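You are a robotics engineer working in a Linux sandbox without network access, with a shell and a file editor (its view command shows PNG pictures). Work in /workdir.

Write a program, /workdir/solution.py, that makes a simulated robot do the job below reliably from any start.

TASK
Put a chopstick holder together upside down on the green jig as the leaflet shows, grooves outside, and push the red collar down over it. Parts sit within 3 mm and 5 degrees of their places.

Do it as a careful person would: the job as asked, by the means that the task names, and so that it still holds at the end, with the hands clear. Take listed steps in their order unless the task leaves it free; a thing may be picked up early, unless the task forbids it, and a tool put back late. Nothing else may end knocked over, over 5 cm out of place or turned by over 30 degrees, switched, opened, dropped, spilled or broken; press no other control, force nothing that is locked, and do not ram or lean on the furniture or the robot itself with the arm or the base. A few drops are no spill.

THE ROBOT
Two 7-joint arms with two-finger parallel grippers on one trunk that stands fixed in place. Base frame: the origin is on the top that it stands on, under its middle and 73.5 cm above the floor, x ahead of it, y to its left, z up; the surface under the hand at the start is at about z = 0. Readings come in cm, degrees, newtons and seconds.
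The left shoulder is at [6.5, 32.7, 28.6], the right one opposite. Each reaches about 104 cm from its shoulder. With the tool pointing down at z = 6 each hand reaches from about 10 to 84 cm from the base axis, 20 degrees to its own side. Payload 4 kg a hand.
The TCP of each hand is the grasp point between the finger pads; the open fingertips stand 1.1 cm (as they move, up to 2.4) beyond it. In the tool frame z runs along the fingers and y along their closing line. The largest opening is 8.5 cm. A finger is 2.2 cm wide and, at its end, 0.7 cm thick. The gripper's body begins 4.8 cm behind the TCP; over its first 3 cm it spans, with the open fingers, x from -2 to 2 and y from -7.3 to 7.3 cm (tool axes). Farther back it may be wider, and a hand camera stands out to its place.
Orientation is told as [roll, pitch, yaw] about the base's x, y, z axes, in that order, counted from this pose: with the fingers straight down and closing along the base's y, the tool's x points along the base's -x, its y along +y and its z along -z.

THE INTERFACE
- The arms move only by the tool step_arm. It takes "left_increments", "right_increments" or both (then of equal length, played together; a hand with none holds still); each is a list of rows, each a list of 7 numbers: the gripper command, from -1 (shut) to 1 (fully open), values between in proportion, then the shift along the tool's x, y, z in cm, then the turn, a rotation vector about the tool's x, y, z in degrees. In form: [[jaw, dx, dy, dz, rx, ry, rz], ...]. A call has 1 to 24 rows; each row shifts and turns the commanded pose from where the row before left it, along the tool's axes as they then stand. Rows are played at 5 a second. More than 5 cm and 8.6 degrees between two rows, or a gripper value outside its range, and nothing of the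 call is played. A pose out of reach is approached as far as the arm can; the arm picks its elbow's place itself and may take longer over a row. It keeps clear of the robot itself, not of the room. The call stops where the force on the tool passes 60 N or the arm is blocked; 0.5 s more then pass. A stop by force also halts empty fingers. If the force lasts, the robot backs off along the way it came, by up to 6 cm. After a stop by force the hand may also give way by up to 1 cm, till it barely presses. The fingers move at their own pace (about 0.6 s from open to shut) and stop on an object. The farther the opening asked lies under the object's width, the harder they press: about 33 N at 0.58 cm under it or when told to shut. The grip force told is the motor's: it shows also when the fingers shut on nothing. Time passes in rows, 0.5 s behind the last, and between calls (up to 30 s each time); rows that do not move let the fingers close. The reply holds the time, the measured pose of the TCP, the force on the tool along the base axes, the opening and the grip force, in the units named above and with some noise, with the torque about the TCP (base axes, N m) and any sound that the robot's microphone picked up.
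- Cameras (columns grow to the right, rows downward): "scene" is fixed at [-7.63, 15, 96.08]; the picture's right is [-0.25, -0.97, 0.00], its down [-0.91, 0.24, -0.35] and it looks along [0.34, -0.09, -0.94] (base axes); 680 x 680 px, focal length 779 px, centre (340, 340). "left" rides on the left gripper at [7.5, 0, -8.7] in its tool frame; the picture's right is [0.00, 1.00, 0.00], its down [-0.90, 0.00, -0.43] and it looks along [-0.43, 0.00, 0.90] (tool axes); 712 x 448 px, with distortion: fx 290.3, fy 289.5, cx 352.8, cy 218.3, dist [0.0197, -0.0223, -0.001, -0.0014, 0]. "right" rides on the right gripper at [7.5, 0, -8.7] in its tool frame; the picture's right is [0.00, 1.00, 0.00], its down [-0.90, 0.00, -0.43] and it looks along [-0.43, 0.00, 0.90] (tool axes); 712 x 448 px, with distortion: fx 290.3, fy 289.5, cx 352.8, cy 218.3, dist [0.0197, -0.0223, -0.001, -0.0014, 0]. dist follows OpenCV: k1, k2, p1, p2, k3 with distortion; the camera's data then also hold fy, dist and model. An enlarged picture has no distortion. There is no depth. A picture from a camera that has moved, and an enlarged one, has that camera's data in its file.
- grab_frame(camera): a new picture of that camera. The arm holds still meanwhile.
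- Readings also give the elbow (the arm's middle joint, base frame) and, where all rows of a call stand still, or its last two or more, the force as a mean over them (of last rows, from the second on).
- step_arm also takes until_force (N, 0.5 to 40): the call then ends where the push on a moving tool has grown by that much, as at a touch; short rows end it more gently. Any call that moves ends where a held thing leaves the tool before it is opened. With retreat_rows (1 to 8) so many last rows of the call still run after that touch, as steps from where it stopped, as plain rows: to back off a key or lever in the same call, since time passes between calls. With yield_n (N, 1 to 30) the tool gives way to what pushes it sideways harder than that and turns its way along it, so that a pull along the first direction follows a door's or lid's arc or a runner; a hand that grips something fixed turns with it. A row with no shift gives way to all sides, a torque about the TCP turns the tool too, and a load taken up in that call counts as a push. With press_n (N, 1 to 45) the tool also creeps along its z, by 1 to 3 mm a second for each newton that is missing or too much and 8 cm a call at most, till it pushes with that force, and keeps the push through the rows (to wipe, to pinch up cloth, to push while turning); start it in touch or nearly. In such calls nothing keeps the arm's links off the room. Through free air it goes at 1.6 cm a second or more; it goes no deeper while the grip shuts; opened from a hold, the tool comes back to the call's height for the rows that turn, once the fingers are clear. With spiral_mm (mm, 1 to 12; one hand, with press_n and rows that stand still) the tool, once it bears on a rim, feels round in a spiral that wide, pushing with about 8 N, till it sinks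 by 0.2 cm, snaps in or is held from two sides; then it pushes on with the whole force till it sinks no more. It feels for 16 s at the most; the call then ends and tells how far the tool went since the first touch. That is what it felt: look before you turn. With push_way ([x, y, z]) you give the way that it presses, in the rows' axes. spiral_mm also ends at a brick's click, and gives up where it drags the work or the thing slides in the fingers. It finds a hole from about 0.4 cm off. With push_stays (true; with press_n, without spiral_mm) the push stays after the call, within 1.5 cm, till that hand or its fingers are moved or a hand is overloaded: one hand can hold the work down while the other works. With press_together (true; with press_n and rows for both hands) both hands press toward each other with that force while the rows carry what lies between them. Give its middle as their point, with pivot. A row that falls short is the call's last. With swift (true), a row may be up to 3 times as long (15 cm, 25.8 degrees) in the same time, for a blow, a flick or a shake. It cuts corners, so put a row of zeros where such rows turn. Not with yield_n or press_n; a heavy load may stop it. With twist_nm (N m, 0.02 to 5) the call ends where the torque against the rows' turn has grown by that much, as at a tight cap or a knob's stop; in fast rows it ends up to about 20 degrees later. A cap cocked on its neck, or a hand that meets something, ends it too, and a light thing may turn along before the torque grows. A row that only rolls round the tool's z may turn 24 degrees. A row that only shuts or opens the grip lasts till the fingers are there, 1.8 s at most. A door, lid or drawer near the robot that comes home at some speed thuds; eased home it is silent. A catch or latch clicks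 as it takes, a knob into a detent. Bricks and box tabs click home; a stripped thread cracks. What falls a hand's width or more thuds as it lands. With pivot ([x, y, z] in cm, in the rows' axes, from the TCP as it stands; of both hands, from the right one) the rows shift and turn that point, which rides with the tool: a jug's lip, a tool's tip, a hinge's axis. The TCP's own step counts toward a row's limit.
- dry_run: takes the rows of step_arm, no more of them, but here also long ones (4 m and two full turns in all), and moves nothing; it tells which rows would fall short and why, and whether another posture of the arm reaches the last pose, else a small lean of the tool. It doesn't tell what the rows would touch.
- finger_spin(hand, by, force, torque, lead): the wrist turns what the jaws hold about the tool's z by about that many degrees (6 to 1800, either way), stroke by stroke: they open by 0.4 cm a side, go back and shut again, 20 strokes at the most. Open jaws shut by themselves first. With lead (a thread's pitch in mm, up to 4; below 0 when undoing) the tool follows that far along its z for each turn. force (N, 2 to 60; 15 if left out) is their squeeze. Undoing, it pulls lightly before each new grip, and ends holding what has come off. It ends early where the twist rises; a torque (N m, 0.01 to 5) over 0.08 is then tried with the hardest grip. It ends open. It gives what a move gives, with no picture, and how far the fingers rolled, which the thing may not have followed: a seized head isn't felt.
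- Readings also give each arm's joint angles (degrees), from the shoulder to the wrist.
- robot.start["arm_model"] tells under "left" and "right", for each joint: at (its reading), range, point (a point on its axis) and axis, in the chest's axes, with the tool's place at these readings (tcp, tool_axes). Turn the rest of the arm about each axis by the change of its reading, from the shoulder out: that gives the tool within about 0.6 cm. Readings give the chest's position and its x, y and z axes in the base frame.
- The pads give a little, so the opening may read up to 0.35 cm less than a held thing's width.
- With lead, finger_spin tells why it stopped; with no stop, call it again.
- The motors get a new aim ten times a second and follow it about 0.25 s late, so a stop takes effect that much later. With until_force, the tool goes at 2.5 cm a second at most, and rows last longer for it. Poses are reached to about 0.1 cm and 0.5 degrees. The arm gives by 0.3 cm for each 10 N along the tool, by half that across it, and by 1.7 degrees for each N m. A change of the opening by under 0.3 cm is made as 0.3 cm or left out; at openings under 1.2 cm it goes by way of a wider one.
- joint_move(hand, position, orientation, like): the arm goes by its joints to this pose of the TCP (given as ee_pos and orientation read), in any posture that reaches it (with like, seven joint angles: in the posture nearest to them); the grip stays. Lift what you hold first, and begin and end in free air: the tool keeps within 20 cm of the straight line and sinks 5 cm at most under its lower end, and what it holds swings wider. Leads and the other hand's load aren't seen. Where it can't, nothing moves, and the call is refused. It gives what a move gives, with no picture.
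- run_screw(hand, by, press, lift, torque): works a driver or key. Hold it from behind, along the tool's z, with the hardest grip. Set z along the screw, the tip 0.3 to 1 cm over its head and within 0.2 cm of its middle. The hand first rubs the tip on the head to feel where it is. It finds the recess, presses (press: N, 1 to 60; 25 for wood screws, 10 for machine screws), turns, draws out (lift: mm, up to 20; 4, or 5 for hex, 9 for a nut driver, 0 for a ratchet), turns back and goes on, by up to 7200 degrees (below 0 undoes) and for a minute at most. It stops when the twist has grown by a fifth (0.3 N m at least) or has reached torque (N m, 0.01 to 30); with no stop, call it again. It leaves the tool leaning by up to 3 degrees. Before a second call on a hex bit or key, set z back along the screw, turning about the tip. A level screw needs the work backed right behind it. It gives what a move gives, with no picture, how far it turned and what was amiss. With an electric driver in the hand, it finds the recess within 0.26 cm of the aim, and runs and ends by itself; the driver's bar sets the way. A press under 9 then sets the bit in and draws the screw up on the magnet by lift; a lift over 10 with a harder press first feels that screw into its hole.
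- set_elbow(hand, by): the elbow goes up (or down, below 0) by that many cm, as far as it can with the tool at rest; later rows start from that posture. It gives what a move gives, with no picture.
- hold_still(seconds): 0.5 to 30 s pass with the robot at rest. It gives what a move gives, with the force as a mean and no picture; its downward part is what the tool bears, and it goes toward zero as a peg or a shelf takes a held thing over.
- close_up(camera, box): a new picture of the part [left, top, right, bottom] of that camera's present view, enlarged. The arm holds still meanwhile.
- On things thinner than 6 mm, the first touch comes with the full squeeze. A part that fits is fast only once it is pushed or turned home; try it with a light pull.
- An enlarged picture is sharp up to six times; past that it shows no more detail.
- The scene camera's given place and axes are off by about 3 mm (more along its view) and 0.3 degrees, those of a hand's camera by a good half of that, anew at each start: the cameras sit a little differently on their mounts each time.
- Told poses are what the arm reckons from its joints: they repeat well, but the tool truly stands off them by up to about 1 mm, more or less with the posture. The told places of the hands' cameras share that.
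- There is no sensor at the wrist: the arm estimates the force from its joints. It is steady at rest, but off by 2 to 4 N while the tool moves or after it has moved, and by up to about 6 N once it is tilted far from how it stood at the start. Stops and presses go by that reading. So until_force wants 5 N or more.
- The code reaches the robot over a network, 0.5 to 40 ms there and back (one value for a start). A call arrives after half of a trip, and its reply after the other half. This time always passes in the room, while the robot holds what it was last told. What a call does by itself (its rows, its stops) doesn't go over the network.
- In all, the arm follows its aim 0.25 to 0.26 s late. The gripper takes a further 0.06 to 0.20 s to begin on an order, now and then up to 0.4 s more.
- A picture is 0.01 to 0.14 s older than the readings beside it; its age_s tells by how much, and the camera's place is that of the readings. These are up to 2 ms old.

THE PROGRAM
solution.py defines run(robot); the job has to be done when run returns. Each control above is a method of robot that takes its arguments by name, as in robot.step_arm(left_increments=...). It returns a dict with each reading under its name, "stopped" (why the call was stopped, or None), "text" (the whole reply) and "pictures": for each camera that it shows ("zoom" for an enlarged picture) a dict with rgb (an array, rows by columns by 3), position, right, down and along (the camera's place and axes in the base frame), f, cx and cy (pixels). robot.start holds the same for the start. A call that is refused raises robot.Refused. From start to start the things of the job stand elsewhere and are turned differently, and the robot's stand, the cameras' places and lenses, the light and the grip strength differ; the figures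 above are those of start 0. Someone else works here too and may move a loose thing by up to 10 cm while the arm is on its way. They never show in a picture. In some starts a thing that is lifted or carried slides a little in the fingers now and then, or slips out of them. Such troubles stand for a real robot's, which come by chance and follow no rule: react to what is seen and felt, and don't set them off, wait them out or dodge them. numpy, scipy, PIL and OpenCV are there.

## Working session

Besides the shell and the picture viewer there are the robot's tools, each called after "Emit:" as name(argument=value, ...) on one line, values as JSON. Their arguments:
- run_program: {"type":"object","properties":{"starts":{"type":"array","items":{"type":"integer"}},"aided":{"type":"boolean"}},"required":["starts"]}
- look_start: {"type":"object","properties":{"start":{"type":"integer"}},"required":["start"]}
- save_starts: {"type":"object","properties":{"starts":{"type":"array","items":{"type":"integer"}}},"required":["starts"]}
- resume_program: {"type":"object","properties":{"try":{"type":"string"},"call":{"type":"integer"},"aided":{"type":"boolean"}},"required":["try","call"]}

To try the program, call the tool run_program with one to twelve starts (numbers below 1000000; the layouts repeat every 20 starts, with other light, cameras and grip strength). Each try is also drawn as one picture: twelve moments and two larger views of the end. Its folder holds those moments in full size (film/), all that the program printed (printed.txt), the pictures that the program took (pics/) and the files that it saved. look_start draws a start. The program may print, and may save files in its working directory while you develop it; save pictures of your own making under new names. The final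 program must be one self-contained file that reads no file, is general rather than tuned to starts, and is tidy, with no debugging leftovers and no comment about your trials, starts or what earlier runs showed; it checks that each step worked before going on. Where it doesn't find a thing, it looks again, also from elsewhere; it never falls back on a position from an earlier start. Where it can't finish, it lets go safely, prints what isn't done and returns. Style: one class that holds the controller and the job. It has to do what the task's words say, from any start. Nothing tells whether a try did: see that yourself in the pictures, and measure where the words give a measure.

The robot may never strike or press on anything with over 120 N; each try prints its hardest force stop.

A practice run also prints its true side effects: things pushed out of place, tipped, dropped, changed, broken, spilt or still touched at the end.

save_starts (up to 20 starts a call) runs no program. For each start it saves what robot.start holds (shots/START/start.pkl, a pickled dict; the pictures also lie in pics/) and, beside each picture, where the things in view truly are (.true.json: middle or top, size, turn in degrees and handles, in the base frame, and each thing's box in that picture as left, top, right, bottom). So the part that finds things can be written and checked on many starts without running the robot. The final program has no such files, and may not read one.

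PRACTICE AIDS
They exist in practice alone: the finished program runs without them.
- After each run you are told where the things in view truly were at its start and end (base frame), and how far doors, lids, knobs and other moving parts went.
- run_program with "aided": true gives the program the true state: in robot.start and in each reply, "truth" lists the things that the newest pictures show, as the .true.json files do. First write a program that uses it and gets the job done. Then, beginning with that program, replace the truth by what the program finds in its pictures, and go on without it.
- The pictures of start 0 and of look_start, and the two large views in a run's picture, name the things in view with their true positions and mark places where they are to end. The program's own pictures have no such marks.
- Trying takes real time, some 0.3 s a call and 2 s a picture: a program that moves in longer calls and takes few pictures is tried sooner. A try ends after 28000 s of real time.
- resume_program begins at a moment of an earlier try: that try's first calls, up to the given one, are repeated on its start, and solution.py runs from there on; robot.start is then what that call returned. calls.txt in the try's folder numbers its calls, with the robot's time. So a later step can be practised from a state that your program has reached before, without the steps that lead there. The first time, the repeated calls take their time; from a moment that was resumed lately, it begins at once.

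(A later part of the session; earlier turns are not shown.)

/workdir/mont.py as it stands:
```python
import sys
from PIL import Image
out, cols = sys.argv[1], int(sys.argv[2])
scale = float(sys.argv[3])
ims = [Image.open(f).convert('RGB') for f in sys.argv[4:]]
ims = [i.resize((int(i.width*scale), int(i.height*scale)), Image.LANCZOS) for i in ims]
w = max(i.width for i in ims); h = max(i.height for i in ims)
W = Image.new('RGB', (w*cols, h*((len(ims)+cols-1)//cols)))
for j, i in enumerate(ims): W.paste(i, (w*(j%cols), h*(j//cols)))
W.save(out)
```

```bash
cd /workdir && ls && cat proto2.py
```

```text
base.py
fit.py
kin.py
leaf.py
mj.py
mj2.py
mj3.py
mont.py
pics
proto.py
proto2.py
protobase.py
runs
shots
solution.py
start0
tri.py
v
import numpy as np, cv2, pickle
from scipy.spatial.transform import Rotation as Rot
from PIL import Image
np.set_printoptions(precision=2, suppress=True, linewidth=200)
DOWN = np.diag([-1., 1., -1., 1.])
def shift(x=0., y=0., z=0.):
    T = np.eye(4); T[:3, 3] = x, y, z; return T
def turn(axis, deg):
    T = np.eye(4); T[:3, :3] = Rot.from_euler(axis, deg, degrees=True).as_matrix(); return T
inv = np.linalg.inv
def tip(gap):
    return 1.1 + 5.715 * (np.sqrt(1 - ((gap / 2 - .5) / 5.715) ** 2) - .7546) * 1.3 / 1.38
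LEAN = 2.87
LOG = open('log.txt', 'w')
def log(*a): print(*a, file=LOG, flush=True)
class Job:
    def __init__(s, robot):
        s.robot = robot; s.now = robot.start; s.gap = {'left': 8.5, 'right': 8.5}
        s.model = robot.start.get('arm_model') or {'left': {'at': [120.86, -40.7, 63.1, 102.52, 35.88, 97.22, 120.49], 'range': [[-175.0, 175.0], [-126.0, 126.0], [-175.0, 175.0], [2.0, 145.0], [-175.0, 175.0], [-117.0, 117.0], [-175.0, 175.0]], 'point': [[6.0, 33.0, -12.83], [6.46, 32.72, 0.0], [14.05, 44.17, 15.95], [20.62, 55.73, 32.27], [30.63, 37.68, 35.22], [35.95, 28.61, 36.53], [35.91, 28.63, 19.79]], 'axis': [[0.0, 0.0, -1.0], [0.8584, -0.513, 0.0], [0.3345, 0.5598, 0.7581], [0.7352, 0.3482, -0.5816], [0.503, -0.8554, 0.1238], [0.862, 0.5069, -0.0001], [-0.001, 0.0016, -1.0]], 'slides': [False, False, False, False, False, False, False], 'tcp': [35.9, 28.65, 5.58], 'tool_axes': [[-1.0, 0.0005, 0.001], [0.0005, 1.0, 0.0016], [-0.001, 0.0016, -1.0]]}, 'right': {'at': [26.73, 12.1, -15.1, 86.5, 3.21, 81.8, 138.05], 'range': [[-175.0, 175.0], [-126.0, 126.0], [-175.0, 175.0], [2.0, 145.0], [-175.0, 175.0], [-117.0, 117.0], [-175.0, 175.0]], 'point': [[6.0, -33.0, -12.83], [6.24, -33.48, 0.0], [10.47, -32.07, 20.57], [13.98, -29.6, 41.18], [28.9, -15.33, 38.25], [36.69, -8.31, 36.74], [36.69, -8.3, 20.0]], 'axis': [[0.0, 0.0, 1.0], [-0.4498, 0.8931, 0.0], [-0.1872, -0.0943, -0.9778], [-0.6618, 0.7477, 0.0546], [-0.736, -0.6619, 0.1423], [-0.6688, 0.7435, -0.0008], [-0.0007, 0.0004, 1.0]], 'slides': [False, False, False, False, False, False, False], 'tcp': [36.7, -8.31, 5.79], 'tool_axes': [[-1.0, -0.0003, -0.0007], [-0.0003, 1.0, -0.0004], [0.0007, -0.0004, -1.0]]}}; s.n = 0
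        s.aim = {h: s.pose(h) for h in s.gap}
    def pose(s, h):
        return shift(*s.now[h + '_ee_pos']) @ turn('xyz', s.now[h + '_orientation']) @ DOWN
    def show(s, h, tag=''):
        L = s.now; s.track(h)
        log(tag, h, L['time'], L[h+'_ee_pos'], L[h+'_orientation'], 'F', L[h+'_force'], 'gap', L[h+'_finger_gap'], L[h+'_gripper_force'], 'J', np.round(L[h+'_joint angles']).astype(int), L['stopped'] or '', *[l for l in L['text'].split('\n') if 'sound' in l or 'heard' in l])
    def fk(s, h, q):
        m = s.model[h]; R = np.eye(3); t = np.array(s.robot.start['chest position']); P = []; A = []
        for p, a, d in zip(np.array(m['point']), np.array(m['axis']), np.radians(np.array(q) - m['at'])):
            P.append(R @ p + t); A.append(R @ a); Q = cv2.Rodrigues(a * d)[0]; t = t + R @ (p - Q @ p); R = R @ Q
        T = np.eye(4); T[:3, :3] = R @ np.array(m['tool_axes']).T; T[:3, 3] = R @ m['tcp'] + t
        return T, np.array(P), np.array(A)
    def ik(s, h, T):
        sg = 1 if h == 'right' else -1
        d = (T @ [0, 0, -31, 1])[:3] - [6, -33 * sg, 28.6]
        az = np.degrees(np.arctan2(d[1], d[0])); yaw = np.degrees(np.arctan2(T[1, 0], T[0, 0]))
        q = np.array([sg * az, 20, 0, 90, 0, 70, sg * (yaw - az)], float); free = [0, 1, 3, 4, 5, 6]
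        for _ in range(40):
            F, P, A = s.fk(h, q)
            e = np.r_[T[:3, 3] - F[:3, 3], 30 * Rot.from_matrix(T[:3, :3] @ F[:3, :3].T).as_rotvec()]
            if np.linalg.norm(e) < .02: break
            J = np.c_[np.cross(A, F[:3, 3] - P), 30 * A][free].T
            dq = np.degrees(np.linalg.solve(J.T @ J + 4 * np.eye(6), J.T @ e))
            q[free] += dq * min(1, 20 / abs(dq).max())
        else: return None, -99
        q = (q + 180) % 360 - 180; r = np.array(s.model[h]['range']); r[3, 0] = 22
        return q, min((q - r[:, 0]).min(), (r[:, 1] - q).min())
    def play(s, h, poses, tag='', **kw):
        rows = []; cur = s.aim[h]
        for T in poses:
            D = inv(cur) @ T; cur = T
            rows.append([s.gap[h] / 4.25 - 1, *D[:3, 3].tolist(), *Rot.from_matrix(D[:3, :3]).as_rotvec(degrees=True).tolist()])
        for i in range(0, len(rows), 24):
            s.now = s.robot.step_arm(**{h + '_increments': rows[i:i + 24]}, **kw)
            if s.now['stopped']: break
        s.aim[h] = s.pose(h) if s.now['stopped'] or kw else cur
        s.show(h, tag)
    def line(s, h, T, step=3., tag='', **kw):
        A = s.aim[h]; rv = Rot.from_matrix(A[:3, :3].T @ T[:3, :3]).as_rotvec(); d = T[:3, 3] - A[:3, 3]
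        n = int(max(1, np.ceil(np.linalg.norm(d) / step), np.ceil(np.degrees(np.linalg.norm(rv)) / 8))); out = []
        for k in np.arange(1, n + 1) / n:
            P = shift(*(A[:3, 3] + k * d)); P[:3, :3] = A[:3, :3] @ Rot.from_rotvec(rv * k).as_matrix(); out.append(P)
        s.play(h, out, tag, **kw)
    def jump(s, h, T, tag='jump'):
        q, m = s.ik(h, T)
        s.now = s.robot.joint_move(hand=h, position=T[:3, 3].tolist(), orientation=Rot.from_matrix((T @ DOWN)[:3, :3]).as_euler('xyz', degrees=True).tolist(), like=q.tolist())
        s.aim[h] = T; s.show(h, tag)
    def jaws(s, h, gap):
        s.gap[h] = gap; s.play(h, [s.aim[h]], 'jaws')
    def truth(s, tag, name=None, near=None):
        r = s.robot.grab_frame(camera='scene')
        T = [t for t in r['truth'] if name is None or t['name'] == name]
        if near is not None: T = sorted(T, key=lambda t: np.linalg.norm(np.array(t['centre'][:2]) - near[:2]))[:1]
        for t in T: log('   TRUE', tag, t['name'], t['centre'], t['yaw'], t['tilt'], t['foot_top_z'])
        return T
    def snap(s, h, name, box=(156, 100, 556, 352)):
        r = s.robot.close_up(camera=h, box=list(box)); p = r['pictures']['zoom']; p['tool'] = s.pose(h); p['gap'] = s.now[h + '_finger_gap']; p['truth'] = r['truth']
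        pickle.dump(p, open(name + '.pkl', 'wb')); Image.fromarray(p['rgb']).save(name + '.png')
    def high(s, T, z=30):
        T = T.copy(); T[2, 3] = max(z, T[2, 3]); return T
    def park(s, h):
        s.line(h, s.high(s.aim[h], 32), 4.5)
        s.jump(h, shift(28, 48 if h == 'left' else -35, 34) @ turn('z', 90 if h == 'left' else -90) @ DOWN)
    def best(s, options):
        sc = [(min(min(s.ik(o[1], T)[1], 12) for T in o[2:]) - o[0], i) for i, o in enumerate(options)]
        log('best', max(sc)); return options[max(sc)[1]][1:]

    held = None
    def track(s, h):
        if not s.held: return
        T = [t for t in s.now['truth'] if t['name'] == s.held]
        P = s.pose(h)
        if not T: return
        t = min(T, key=lambda t: np.linalg.norm(t['centre'] - (P @ s.rel)[:3]))
        rel = inv(P) @ [*t['centre'], 1]
        if np.linalg.norm(rel - s.rel) > .17: log('   SLID', s.held, s.now['time'], (rel - s.rel)[:3], t['centre'], t['yaw'], t['tilt'], s.now[h + '_orientation'], s.now[h + '_finger_gap']); s.rel = rel
    def hold(s, h, name, c):
        s.held = name; s.rel = inv(s.pose(h)) @ [*c, 1]
    def truth(s, tag, name=None, near=None):
        T = [t for t in s.now['truth'] if name is None or t['name'] == name]
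        if near is not None: T = sorted(T, key=lambda t: np.linalg.norm(np.array(t['centre'][:2]) - near[:2]))[:1]
        for t in T: log('   TRUE', tag, t['name'], t['centre'], t['yaw'], t['tilt'], t['foot_top_z'])
        return T
    def work(s):
        things = s.robot.start['truth']
        get = lambda n: [t for t in things if t['name'] == n]
        W = lambda t: shift(*t['centre']) @ turn('z', t['yaw'])
        wide = sorted(get('wide side'), key=lambda t: -t['centre'][1])
        jig = shift(wide[0]['centre'][0] - 4, wide[0]['centre'][1] - 17, 0)
        for h in s.gap: s.park(h)
        F = W(get('square floor')[0]); F[2, 3] = 1.6; opts = []
        for h in s.gap:
            for k in range(4):
                for lean in (0, -8, 8, -16, 16):
                    G = shift(z=-.7) @ turn('y', lean) @ shift(z=tip(4.8)) @ DOWN
                    for j in range(4):
                        opts.append((abs(lean), h, F @ turn('z', 90 * k) @ G, jig @ shift(z=12.45) @ turn('z', 90 * j) @ G))
        h, A, B = s.best(opts)
        s.jump(h, s.high(A, 24)); s.jaws(h, 6.2); s.line(h, shift(z=3) @ A); s.line(h, A, 1); s.jaws(h, 0); s.hold(h, 'square floor', s.truth('gripped', 'square floor')[0]['centre'])
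        s.line(h, shift(z=2) @ A, 1); s.line(h, s.high(A, 22)); s.jump(h, s.high(B, 22)); s.line(h, shift(z=1.) @ B, 2); s.truth('hover', 'square floor')
        s.line(h, shift(z=.05) @ B, .3, until_force=6); s.held = None; s.jaws(h, 5.6); s.line(h, shift(z=6) @ B); s.truth('placed', 'square floor')
        s.park(h); cur = None
        for n, (name, h, dy, phi) in enumerate([('narrow side', 'left', 27.5, 90), ('narrow side', 'right', -27.5, -90), ('wide side', 'right', -17, 180), ('wide side', 'left', 17, 0)]):
            if cur and cur != h: s.park(cur)
            cur = h
            S = jig @ shift(4, dy, 1.2) @ turn('z', 180); seat = jig @ turn('z', phi) @ shift(3.22, 0, 1.8) @ turn('y', -LEAN)
            depth = 2.4; drop = depth - 1.3
            Gs = [shift(z=11.8 - depth + 2.4) @ turn('z', a) @ DOWN for a in (90, -90)]
            h, A, B = s.best([(0, h, S @ G, seat @ G) for G in Gs]); G = inv(S) @ A
            s.jump(h, s.high(A, 24)); s.jaws(h, 2.5); s.line(h, A, 2); s.jaws(h, 0); s.hold(h, name, s.truth('gripped', name, S[:3, 3])[0]['centre'])
            s.line(h, shift(z=3) @ A, 1); s.line(h, shift(z=14) @ A)
            s.jump(h, s.high(seat @ shift(2, 0, 0) @ G, A[2, 3] + 14)); s.line(h, seat @ shift(2, 0, 3.5) @ G)
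            s.truth('hover', name, (seat @ [2, 0, 0, 1]))
            s.line(h, seat @ shift(0, 0, 3) @ turn('y', 1.5) @ G, .7)
            s.line(h, seat @ shift(0, 0, 1.4) @ turn('y', 1.5) @ G, .4, until_force=6)
            s.line(h, seat @ shift(0, 0, drop) @ G, .3); s.truth('seated', name, seat[:3, 3]); s.held = None
            s.jaws(h, 1.3); s.truth('released', name, seat[:3, 3]); s.line(h, seat @ shift(-.35 - .15, 0, drop) @ G, .15); s.truth('nudged', name, seat[:3, 3])
            s.line(h, seat @ shift(-.1, 0, drop) @ G, .15); s.line(h, shift(z=6) @ s.aim[h], 2); s.truth('left', name, seat[:3, 3])
            s.line(h, s.high(s.aim[h], 24))
        s.park(cur); s.truth('all')
        if not s.truth('c', 'red collar'): return
        C = W(s.truth('c', 'red collar')[0]); C[2, 3] = 0; opts = []
        for h in s.gap:
            for k in range(2):
                for j in range(2):
                    G = shift(6.4, 0, 2.55) @ DOWN
                    opts.append((0, h, C @ turn('z', 180 * k) @ G, jig @ shift(z=10) @ turn('z', 90 + 180 * j) @ G))
        h, A, B = s.best(opts); G = inv(jig @ shift(z=10)) @ B
        s.jump(h, s.high(A, 24)); s.jaws(h, 4.5); s.line(h, shift(z=3) @ A); s.line(h, A, 1); s.jaws(h, 0); s.hold(h, 'red collar', s.truth('gripped', 'red collar')[0]['centre'])
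        s.line(h, shift(z=2) @ A, 1); s.line(h, s.high(A, 24)); s.jump(h, s.high(B, 24))
        P = lambda o, c, a: jig @ shift(o, o, 13.6 + c) @ about([-1, 1, 0], a) @ G
        s.line(h, P(.5, 1.8, 0)); s.truth('hover', 'red collar'); s.line(h, P(.5, 1.8, 12))
        for o, c, a in ((.5, .35, 12), (-.25, .35, 12), (-.25, .1, 6), (-.22, -.25, 0), (0, -.7, 0)):
            s.line(h, P(o, c, a), .3, until_force=15)
        s.line(h, P(0, -4.1, 0), .3, until_force=6); s.held = None
        s.jaws(h, 4); s.line(h, s.high(s.aim[h], 22)); s.truth('end')
def about(axis, deg):
    T = np.eye(4); T[:3,:3] = Rot.from_rotvec(np.array(axis)/np.linalg.norm(axis)*deg, degrees=True).as_matrix(); return T
def run(robot):
    try: Job(robot).work()
    except Exception as e: log('   TRUE EXC', repr(e)[:300])
```

```bash
cd /workdir && cat fit.py && cat protobase.py | cut -c1-220 | head -150 && ls runs runs/006_start7 runs/008_start7
```

```text
import numpy as np, cv2, pickle
from scipy.spatial.transform import Rotation as Rot
from scipy.optimize import least_squares
from scipy.ndimage import map_coordinates
np.set_printoptions(precision=3,suppress=True,linewidth=200)
class V:
    def __init__(s,p):
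        s.p=p; s.rgb=p['rgb']; s.img=cv2.GaussianBlur(np.sqrt(p['rgb'].astype(np.float32)+4)*16,(0,0),0.8)
        s.C=np.array(p['position']); A=np.array([p['right'],p['down'],p['along']]); u,_,vt=np.linalg.svd(A); s.A=u@vt
        s.f=p['f']; s.c=np.array([p['cx'],p['cy']])
    def cam(s,k):
        return s.C+k[:3]@s.A, Rot.from_rotvec(np.radians(k[3:6])).as_matrix()@s.A
    def proj(s,P,k):
        C,A=s.cam(k); q=(P-C)@A.T
        return q[:,:2]/q[:,2:]*s.f*(1+k[6]/100)+s.c-0.5
def sq(h,z): return np.array([[h,h,z],[-h,h,z],[-h,-h,z],[h,-h,z]],float)
def ring(P): return [(P[i],P[(i+1)%len(P)]) for i in range(len(P))]
def hull(P):
    from scipy.spatial import ConvexHull
    return np.unique(np.round(ConvexHull(P).equations,6),axis=0)
def hidden(P,C,solids,eps=0.03):
    out=np.zeros(len(P),bool)
    for E in solids:
        a=P@E[:,:3].T+E[:,3]+eps; d=(C-P)@E[:,:3].T
        with np.errstate(all='ignore'): t=-a/d
        t0=np.where(d<0,t,0).max(1); t1=np.where(d>0,t,1).min(1)
        out|=np.maximum(t0,0)<np.minimum(t1,1)
    return out
def samples(edges,n=20):
    t=np.linspace(.08,.92,n)[:,None]
    return np.vstack([a+t*(b-a) for a,b in edges]), np.vstack([np.tile((b-a)/np.linalg.norm(b-a),(n,1)) for a,b in edges])
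def search(v,uv,nr,r):
    s=np.arange(-r-1,r+1.01,.5); tg=np.c_[-nr[:,1],nr[:,0]]; prof=0
    for o in (-2,0,2):
        q=uv[:,None]+s[None,:,None]*nr[:,None]+o*tg[:,None]
        prof=prof+cv2.remap(v.img,q[...,0].astype(np.float32),q[...,1].astype(np.float32),cv2.INTER_LINEAR,borderMode=cv2.BORDER_REPLICATE)/3
    g=np.linalg.norm(prof[:,2:]-prof[:,:-2],axis=2); s=s[1:-1]
    pk=(g[:,1:-1]>g[:,:-2])&(g[:,1:-1]>=g[:,2:])
    sc=np.where(pk,np.minimum(g[:,1:-1],12)*np.exp(-(s[1:-1]/r)**2),0); i=sc.argmax(1)+1; j=np.arange(len(g))
    a,b,c=g[j,i-1],g[j,i],g[j,i+1]
    return s[i]+.25*(a-c)/np.minimum(a-2*b+c,-1e-6), (sc.max(1)>1.2)
def solve(views,model,x0,sig,radii=(10,6,3,3,2),draw=None):
    x=np.array(x0,float); x0=x.copy(); sig=np.array(sig,float)
    for r in radii:
        obs=[]; edges,solids=model(x[7:]); P,T=samples(edges)
        for v in views:
            uv=v.proj(P,x); t=v.proj(P+.01*T,x)-uv; t/=np.linalg.norm(t,axis=1)[:,None]; nr=np.c_[-t[:,1],t[:,0]]
            h,w=v.rgb.shape[:2]; ok=(uv>4).all(1)&(uv<[w-4,h-4]).all(1)&~hidden(P,v.cam(x)[0],solids)
            d,g=search(v,uv,nr,r); ok&=g
            obs.append((v,ok,(uv+d[:,None]*nr)[ok],nr[ok]))
        def res(x):
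            P,_=samples(model(x[7:],False)[0])
            return np.concatenate([((v.proj(P[ok],x)-q)*n).sum(1) for v,ok,q,n in obs]+[(x-x0)/sig*.5])
        x=least_squares(res,x,loss='soft_l1',f_scale=r/6,x_scale=sig).x
        e=res(x)[:-len(x)]; print(r,len(e),np.median(abs(e)))
    if draw:
        P,_=samples(model(x[7:])[0]); ims=[]
        for v,ok,q,n in obs:
            im=np.ascontiguousarray(v.rgb[...,::-1])
            for a,b in zip(v.proj(P[ok],x),q):
                cv2.circle(im,tuple(np.round(a*16).astype(int)),20,(255,255,0) if np.linalg.norm(a-b)<1 else (0,0,255),-1,cv2.LINE_AA,4)
            ims.append(im)
        if len(ims)%2: ims.append(ims[0]*0)
        cv2.imwrite(draw,np.vstack([np.hstack(ims[i:i+2]) for i in range(0,len(ims),2)]))
    return x
import numpy as np, cv2, pickle
from scipy.spatial.transform import Rotation as Rot
from PIL import Image
np.set_printoptions(precision=2, suppress=True, linewidth=200)
DOWN = np.diag([-1., 1., -1., 1.])
def shift(x=0., y=0., z=0.):
    T = np.eye(4); T[:3, 3] = x, y, z; return T
def turn(axis, deg):
    T = np.eye(4); T[:3, :3] = Rot.from_euler(axis, deg, degrees=True).as_matrix(); return T
inv = np.linalg.inv
def tip(gap):
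    return 1.1 + 5.715 * (np.sqrt(1 - ((gap / 2 - .5) / 5.715) ** 2) - .7546) * 1.3 / 1.38
LEAN = 2.87
LOG = open('log.txt', 'w')
def log(*a): print(*a, file=LOG, flush=True)
class Job:
    def __init__(s, robot):
        s.robot = robot; s.now = robot.start; s.gap = {'left': 8.5, 'right': 8.5}
        s.model = robot.start.get('arm_model') or {'left': {'at': [120.86, -40.7, 63.1, 102.52, 35.88, 97.22, 120.49], 'range': [[-175.0, 175.0], [-126.0, 126.0], [-175.0, 175.0], [2.0, 145.0], [-175.0, 175.0], [-117.0, 
        s.aim = {h: s.pose(h) for h in s.gap}
    def pose(s, h):
        return shift(*s.now[h + '_ee_pos']) @ turn('xyz', s.now[h + '_orientation']) @ DOWN
    def show(s, h, tag=''):
        L = s.now
        log(tag, h, L['time'], L[h+'_ee_pos'], L[h+'_orientation'], 'F', L[h+'_force'], 'gap', L[h+'_finger_gap'], L[h+'_gripper_force'], 'J', np.round(L[h+'_joint angles']).astype(int), L['stopped'] or '', *[l for l in 
    def fk(s, h, q):
        m = s.model[h]; R = np.eye(3); t = np.array(s.robot.start['chest position']); P = []; A = []
        for p, a, d in zip(np.array(m['point']), np.array(m['axis']), np.radians(np.array(q) - m['at'])):
            P.append(R @ p + t); A.append(R @ a); Q = cv2.Rodrigues(a * d)[0]; t = t + R @ (p - Q @ p); R = R @ Q
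        T = np.eye(4); T[:3, :3] = R @ np.array(m['tool_axes']).T; T[:3, 3] = R @ m['tcp'] + t
        return T, np.array(P), np.array(A)
    def ik(s, h, T):
        sg = 1 if h == 'right' else -1
        d = (T @ [0, 0, -31, 1])[:3] - [6, -33 * sg, 28.6]
        az = np.degrees(np.arctan2(d[1], d[0])); yaw = np.degrees(np.arctan2(T[1, 0], T[0, 0]))
        q = np.array([sg * az, 20, 0, 90, 0, 70, sg * (yaw - az)], float); free = [0, 1, 3, 4, 5, 6]
        for _ in range(40):
            F, P, A = s.fk(h, q)
            e = np.r_[T[:3, 3] - F[:3, 3], 30 * Rot.from_matrix(T[:3, :3] @ F[:3, :3].T).as_rotvec()]
            if np.linalg.norm(e) < .02: break
            J = np.c_[np.cross(A, F[:3, 3] - P), 30 * A][free].T
            dq = np.degrees(np.linalg.solve(J.T @ J + 4 * np.eye(6), J.T @ e))
            q[free] += dq * min(1, 20 / abs(dq).max())
        else: return None, -99
        q = (q + 180) % 360 - 180; r = np.array(s.model[h]['range']); r[3, 0] = 22
        return q, min((q - r[:, 0]).min(), (r[:, 1] - q).min())
    def play(s, h, poses, tag='', **kw):
        rows = []; cur = s.aim[h]
        for T in poses:
            D = inv(cur) @ T; cur = T
            rows.append([s.gap[h] / 4.25 - 1, *D[:3, 3].tolist(), *Rot.from_matrix(D[:3, :3]).as_rotvec(degrees=True).tolist()])
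        for i in range(0, len(rows), 24):
            s.now = s.robot.step_arm(**{h + '_increments': rows[i:i + 24]}, **kw)
            if s.now['stopped']: break
        s.aim[h] = s.pose(h) if s.now['stopped'] or kw else cur
        s.show(h, tag)
    def line(s, h, T, step=3., tag='', **kw):
        A = s.aim[h]; rv = Rot.from_matrix(A[:3, :3].T @ T[:3, :3]).as_rotvec(); d = T[:3, 3] - A[:3, 3]
        n = int(max(1, np.ceil(np.linalg.norm(d) / step), np.ceil(np.degrees(np.linalg.norm(rv)) / 8))); out = []
        for k in np.arange(1, n + 1) / n:
            P = shift(*(A[:3, 3] + k * d)); P[:3, :3] = A[:3, :3] @ Rot.from_rotvec(rv * k).as_matrix(); out.append(P)
        s.play(h, out, tag, **kw)
    def jump(s, h, T, tag='jump'):
        q, m = s.ik(h, T)
        s.now = s.robot.joint_move(hand=h, position=T[:3, 3].tolist(), orientation=Rot.from_matrix((T @ DOWN)[:3, :3]).as_euler('xyz', degrees=True).tolist(), like=q.tolist())
        s.aim[h] = T; s.show(h, tag)
    def jaws(s, h, gap):
        s.gap[h] = gap; s.play(h, [s.aim[h]], 'jaws')
    def truth(s, tag, name=None, near=None):
        r = s.robot.grab_frame(camera='scene')
        T = [t for t in r['truth'] if name is None or t['name'] == name]
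        if near is not None: T = sorted(T, key=lambda t: np.linalg.norm(np.array(t['centre'][:2]) - near[:2]))[:1]
        for t in T: log('   TRUE', tag, t['name'], t['centre'], t['yaw'], t['tilt'], t['foot_top_z'])
        return T
    def snap(s, h, name, box=(156, 100, 556, 352)):
        r = s.robot.close_up(camera=h, box=list(box)); p = r['pictures']['zoom']; p['tool'] = s.pose(h); p['gap'] = s.now[h + '_finger_gap']; p['truth'] = r['truth']
        pickle.dump(p, open(name + '.pkl', 'wb')); Image.fromarray(p['rgb']).save(name + '.png')
    def high(s, T, z=30):
        T = T.copy(); T[2, 3] = max(z, T[2, 3]); return T
    def park(s, h):
        s.line(h, s.high(s.aim[h], 32), 4.5)
        s.jump(h, shift(28, 48 if h == 'left' else -35, 34) @ turn('z', 90 if h == 'left' else -90) @ DOWN)
    def best(s, options):
        sc = [(min(min(s.ik(o[1], T)[1], 12) for T in o[2:]) - o[0], i) for i, o in enumerate(options)]
        log('best', max(sc)); return options[max(sc)[1]][1:]
    def work(s):
        things = s.robot.start['truth']
        get = lambda n: [t for t in things if t['name'] == n]
        W = lambda t: shift(*t['centre']) @ turn('z', t['yaw'])
        wide = sorted(get('wide side'), key=lambda t: -t['centre'][1])
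        jig = shift(wide[0]['centre'][0] - 4, wide[0]['centre'][1] - 17, 0)
        for h in s.gap: s.park(h)
        F = W(get('square floor')[0]); F[2, 3] = 1.6; opts = []
        for h in s.gap:
            for k in range(4):
                for lean in (0, -8, 8, -16, 16):
                    G = turn('y', lean) @ shift(z=tip(4.8)) @ DOWN
                    for j in range(4):
                        opts.append((abs(lean), h, F @ turn('z', 90 * k) @ G, jig @ shift(z=11.7) @ turn('z', 90 * j) @ G))
        h, A, B = s.best(opts)
        s.jump(h, s.high(A, 24)); s.jaws(h, 6.2); s.line(h, shift(z=3) @ A); s.line(h, A, 1); s.jaws(h, 4.0); s.snap(h, 'floor0'); s.truth('gripped', 'square floor')
        s.line(h, shift(z=2) @ A, 1); s.line(h, s.high(A, 22)); s.jump(h, s.high(B, 22)); s.line(h, shift(z=1.6) @ B, 2); s.truth('hover', 'square floor'); s.snap(h, 'floor1')
        s.line(h, shift(z=.05) @ B, .3, until_force=6); s.jaws(h, 6); s.line(h, shift(z=6) @ B); s.truth('placed', 'square floor'); s.snap(h, 'floor2', (156, 0, 556, 252))
        s.park(h); cur = None
        for n, (name, h, dy, phi) in enumerate([('narrow side', 'left', 27.5, 90), ('narrow side', 'right', -27.5, -90), ('wide side', 'right', -17, 180), ('wide side', 'left', 17, 0)]):
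            if cur and cur != h: s.park(cur)
            cur = h
            S = jig @ shift(4, dy, 1.2) @ turn('z', 180); seat = jig @ turn('z', phi) @ shift(3.22, 0, 1.8) @ turn('y', -LEAN)
            depth = (1.3, 2.2, 1.3, 2.2)[n]; drop = depth - 1.3
            Gs = [shift(z=11.8 - depth + 2.4) @ turn('z', a) @ DOWN for a in (90, -90)]
            h, A, B = s.best([(0, h, S @ G, seat @ G) for G in Gs]); G = inv(S) @ A
            s.jump(h, s.high(A, 24)); s.jaws(h, 2.5); s.line(h, A, 2); s.jaws(h, 0); s.snap(h, f's{n}a'); s.truth('gripped', name, S[:3, 3])
            s.line(h, shift(z=3) @ A, 1); s.line(h, shift(z=14) @ A)
            s.jump(h, s.high(seat @ shift(2, 0, 0) @ G, A[2, 3] + 14)); s.line(h, seat @ shift(2, 0, 3) @ G)
            s.truth('hover', name, (seat @ [2, 0, 0, 1]))
            s.line(h, seat @ shift(0, 0, 3) @ turn('y', 1.5) @ G, .7); s.snap(h, f's{n}b')
            s.line(h, seat @ shift(0, 0, 1.3) @ turn('y', 1.5) @ G, .4, until_force=6)
            s.line(h, seat @ shift(0, 0, drop) @ G, .3, until_force=6); s.truth('seated', name, seat[:3, 3])
            s.jaws(h, 1.4); s.truth('released', name, seat[:3, 3]); s.line(h, shift(z=6) @ s.aim[h], 2); s.jaws(h, 8.5); s.truth('left', name, seat[:3, 3]); s.snap(h, f's{n}c', (156, 0, 556, 252))
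            s.line(h, s.high(s.aim[h], 24))
        s.park(cur); s.truth('all')
        C = W(s.truth('c', 'red collar')[0]); C[2, 3] = 0; opts = []
        for h in s.gap:
            for k in range(2):
                for j in range(2):
                    G = shift(6.4, 0, 2.55) @ DOWN
                    opts.append((0, h, C @ turn('z', 180 * k) @ G, jig @ shift(z=10) @ turn('z', 90 + 180 * j) @ G))
        h, A, B = s.best(opts)
        s.jump(h, s.high(A, 24)); s.jaws(h, 4.5); s.line(h, shift(z=3) @ A); s.line(h, A, 1); s.jaws(h, 0); s.snap(h, 'c0', (106, 0, 606, 315)); s.truth('gripped', 'red collar')
        s.line(h, shift(z=2) @ A, 1); s.line(h, s.high(A, 24)); s.jump(h, s.high(B, 24)); s.line(h, shift(z=4.3) @ B, 2); s.truth('hover', 'red collar'); s.snap(h, 'c1', (106, 0, 606, 315))
        s.line(h, shift(z=-1) @ B, .3, until_force=6); s.truth('down', 'red collar'); s.jaws(h, 4); s.line(h, s.high(s.aim[h], 22)); s.truth('rel')
        P = jig @ shift(z=11.6 + tip(6.9)) @ turn('z', 0) @ DOWN
        h, P = s.best([(0, h, jig @ shift(z=11.6 + tip(6.9)) @ turn('z', a) @ DOWN) for a in (0, 180)])
        s.jump(h, s.high(P, 22)); s.jaws(h, 7.0); s.line(h, shift(z=1.5) @ P)
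        for f in (6, 8, 8, 8):
            s.line(h, shift(z=-1.5) @ P, .2, until_force=f); s.truth('push', 'red collar')
        s.line(h, s.high(s.aim[h], 22)); s.jaws(h, 8.5); s.snap(h, 'c2', (156, 0, 556, 252)); s.truth('end')
runs:
002_start10
003_start10
004_start10
005_start10
006_start7
007_start7
008_start0
008_start1
008_start12
008_start2
008_start3
008_start4
008_start5
008_start7

runs/006_start7:
c0.pkl
c0.png
c1.pkl
c1.png
c2.pkl
c2.png
calls.txt
film
film.png
floor0.pkl
floor0.png
floor1.pkl
floor1.png
floor2.pkl
floor2.png
log.txt
pics
printed.txt
s0a.pkl
s0a.png
s0b.pkl
s0b.png
s0c.pkl
s0c.png
s1a.pkl
s1a.png
s1b.pkl
s1b.png
s1c.pkl
s1c.png
s2a.pkl
s2a.png
s2b.pkl
s2b.png
s2c.pkl
s2c.png
s3a.pkl
s3a.png
s3b.pkl
s3b.png
s3c.pkl
s3c.png
solution.py

runs/008_start7:
calls.txt
film
film.png
log.txt
pics
printed.txt
solution.py
```

View /workdir/runs/008_start7/film.png

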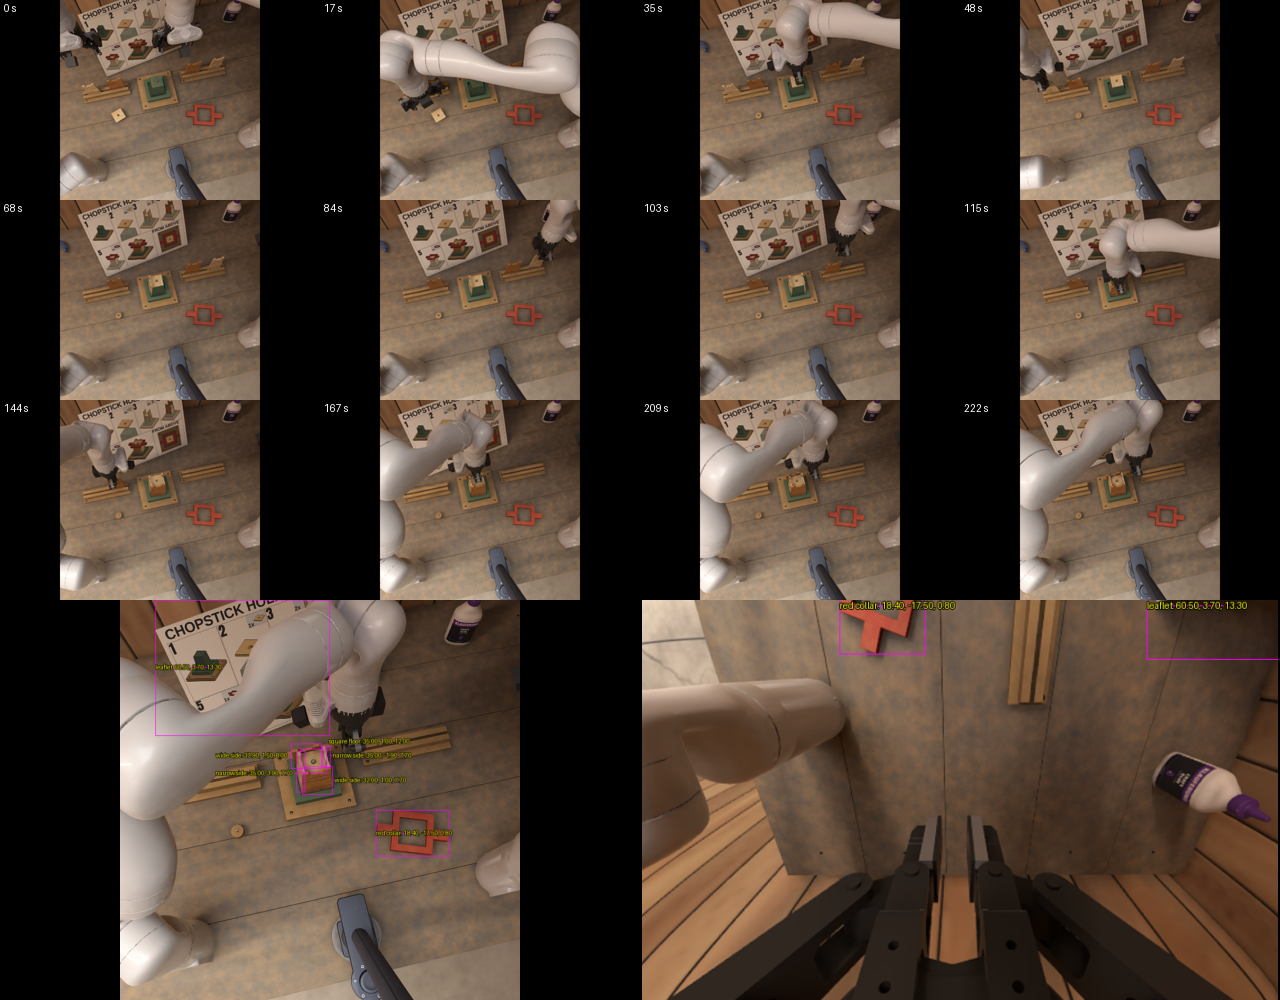

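```bash
cd /workdir && python3 mont.py v/a.png 2 1 start0/pics/000_scene.png start0/pics/000_left.png start0/pics/000_right.png runs/006_start7/c2.png; grep -n "TRUE\|SLID" runs/008_start0/log.txt | cut -c1-150; cat shots/0/pics/000_scene.true.json | head -c 3000
```

```text
11:   TRUE gripped square floor [22.0, 20.0, 1.9] -70.0 1 [1.6, 2.2]
16:   TRUE hover square floor [30.0, 1.0, 13.8] 0.0 1 [13.5, 14.1]
20:   TRUE placed square floor [30.0, 1.0, 12.0] 0.0 0 [11.7, 12.2]
28:   TRUE gripped narrow side [34.1, 28.5, 7.1] -90.0 0 [1.2, 13.0]
31:   SLID narrow side 56.5 [-0.09  0.15 -0.01] [30.1, 5.9, 21.1] 180.0 3 [2.7, -0.1, 0.0] 0.55
34:   TRUE hover narrow side [30.1, 5.7, 11.2] -180.0 3 [5.3, 17.1]
38:   TRUE seated narrow side [30.1, 3.8, 8.7] -180.0 3 [2.8, 14.6]
40:   TRUE released narrow side [30.1, 4.1, 7.7] 180.0 1 [1.8, 13.6]
42:   TRUE nudged narrow side [30.1, 3.9, 7.7] 180.0 3 [1.8, 13.6]
45:   TRUE left narrow side [30.1, 3.9, 7.7] 180.0 3 [1.8, 13.6]
54:   TRUE gripped narrow side [34.0, -26.5, 7.1] -90.0 0 [1.2, 13.0]
59:   TRUE hover narrow side [30.0, -3.8, 11.2] 0.0 3 [5.3, 17.1]
63:   TRUE seated narrow side [29.9, -1.9, 8.8] 0.0 3 [2.9, 14.8]
65:   TRUE released narrow side [30.0, -2.1, 7.7] 0.0 1 [1.8, 13.6]
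67:   TRUE nudged narrow side [30.0, -1.9, 7.7] 0.0 3 [1.8, 13.6]
70:   TRUE left narrow side [30.0, -1.9, 7.7] 0.0 3 [1.8, 13.6]
77:   TRUE gripped wide side [34.0, -16.0, 7.1] -90.0 0 [1.2, 13.0]
82:   TRUE hover wide side [25.2, 1.0, 11.3] -90.0 3 [5.4, 17.2]
86:   TRUE seated wide side [27.1, 1.0, 8.9] -90.0 3 [2.9, 14.8]
88:   TRUE released wide side [26.9, 1.1, 7.7] -90.0 1 [1.8, 13.6]
90:   TRUE nudged wide side [27.1, 1.1, 7.7] -90.0 3 [1.8, 13.6]
93:   TRUE left wide side [27.1, 1.1, 7.7] -90.0 3 [1.8, 13.6]
102:   TRUE gripped wide side [34.0, 18.0, 7.1] -90.0 0 [1.2, 13.0]
105:   SLID wide side 161.1 [ 0.01  0.22 -0.02] [35.1, 1.0, 21.1] 90.0 3 [3.0, 0.1, -90.3] 0.55
108:   TRUE hover wide side [34.9, 1.0, 11.2] 90.0 3 [5.3, 17.1]
112:   TRUE seated wide side [33.0, 1.0, 8.8] 90.0 2 [2.9, 14.7]
114:   TRUE released wide side [33.0, 1.5, 8.1] 90.0 6 [1.8, 14.3]
116:   TRUE nudged wide side [33.0, 1.5, 8.1] 90.0 6 [1.8, 14.3]
119:   TRUE left wide side [33.0, 1.5, 8.1] 90.0 6 [1.8, 14.3]
123:   TRUE all wide side [33.0, 1.5, 8.1] 90.0 6 [1.8, 14.3]
124:   TRUE all narrow side [30.0, 3.9, 7.7] -180.0 3 [1.8, 13.6]
125:   TRUE all wide side [27.1, 1.1, 7.7] -90.0 3 [1.8, 13.6]
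126:   TRUE all narrow side [30.0, -1.9, 7.7] 0.0 3 [1.8, 13.6]
127:   TRUE all square floor [30.0, 1.0, 12.0] 0.0 0 [11.7, 12.2]
128:   TRUE all red collar [6.5, -13.1, 0.8] 19.0 0 [0.0, 1.6]
129:   TRUE all glue bottle [60.0, -43.0, 8.8] -105.0 0 [0.0, 17.5]
130:   TRUE all leaflet [50.4, -6.7, 13.3] -93.0 0 [0.0, 26.5]
131:   TRUE c red collar [6.5, -13.1, 0.8] 19.0 0 [0.0, 1.6]
132:   TRUE c red collar [6.5, -13.1, 0.8] 19.0 0 [0.0, 1.6]
139:   TRUE gripped red collar [6.6, -13.2, 0.8] 19.0 0 [0.0, 1.6]
144:   TRUE hover red collar [30.6, 1.5, 16.2] 90.0 0 [15.4, 17.1]
146:   SLID red collar 213.8 [-0.06 -0.02 -0.16] [30.8, 1.6, 15.1] 91.0 10 [-8.3, -7.9, -89.4] 2.2
148:   SLID red collar 215.1 [-0.02  0.09 -0.25] [30.1, 0.9, 15.1] 90.0 9 [-8.3, -8.4, -89.6] 2.2
153:   SLID red collar 221.1 [-0.95 -0.08 -3.07] [30.1, -0.1, 15.4] 90.0 30 [-0.1, 0.3, -89.9] 2.2
157:   TRUE end wide side [32.9, 1.0, 7.7] 89.0 3 [1.8, 13.6]
158:   TRUE end narrow side [30.0, 3.9, 7.7] -180.0 3 [1.8, 13.6]
159:   TRUE end wide side [27.1, 1.1, 7.7] -89.0 3 [1.8, 13.6]
160:   TRUE end narrow side [30.0, -1.9, 7.7] 0.0 3 [1.8, 13.6]
161:   TRUE end square floor [30.0, 1.0, 12.0] 0.0 0 [11.7, 12.2]
162:   TRUE end red collar [30.0, -0.7, 11.3] 91.0 50 [4.8, 17.7]
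163:   TRUE end leaflet [50.4, -6.7, 13.3] -93.0 0 [0.0, 26.5]
164:   TRUE end glue bottle [60.0, -43.0, 8.8] -105.0 0 [0.0, 17.5]
{"time_s": 0.0, "things": [{"name": "wide side", "centre": [34.0, 18.0, 7.1], "size": [7.0, 0.6, 11.8], "yaw": -90.0, "tilt": 0, "foot_top_z": [1.2, 13.0], "box": [201, 266, 262, 314]}, {"name": "narrow side", "centre": [34.0, 28.5, 7.1], "size": [5.8, 0.6, 11.8], "yaw": -90.0, "tilt": 0, "foot_top_z": [1.2, 13.0], "box": [117, 287, 178, 332]}, {"name": "wide side", "centre": [34.0, -16.0, 7.1], "size": [7.0, 0.6, 11.8], "yaw": -90.0, "tilt": 0, "foot_top_z": [1.2, 13.0], "box": [460, 203, 524, 255]}, {"name": "narrow side", "centre": [34.0, -26.5, 7.1], "size": [5.8, 0.6, 11.8], "yaw": -90.0, "tilt": 0, "foot_top_z": [1.2, 13.0], "box": [538, 185, 601, 237]}, {"name": "square floor", "centre": [22.0, 20.0, 1.9], "size": [4.8, 4.8, 0.5], "yaw": -70.0, "tilt": 0, "foot_top_z": [1.6, 2.1], "box": [215, 374, 267, 425]}, {"name": "red collar", "centre": [6.5, -13.1, 0.8], "size": [15.6, 9.0, 1.6], "yaw": 19.0, "tilt": 0, "foot_top_z": [0.0, 1.6], "box": [479, 397, 584, 513]}, {"name": "leaflet", "centre": [50.4, -6.7, 13.3], "size": [42.0, 19.3, 26.5], "yaw": -93.0, "tilt": 0, "foot_top_z": [0.0, 26.5], "box": [203, 0, 559, 257]}, {"name": "g clamp", "centre": [59.0, 48.0, 1.3], "size": [19.4, 9.9, 2.7], "yaw": -70.0, "tilt": 0, "foot_top_z": [0.0, 2.7], "handles": [[63.5, 47.0, 1.0]], "box": [0, 162, 57, 213]}]}
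```

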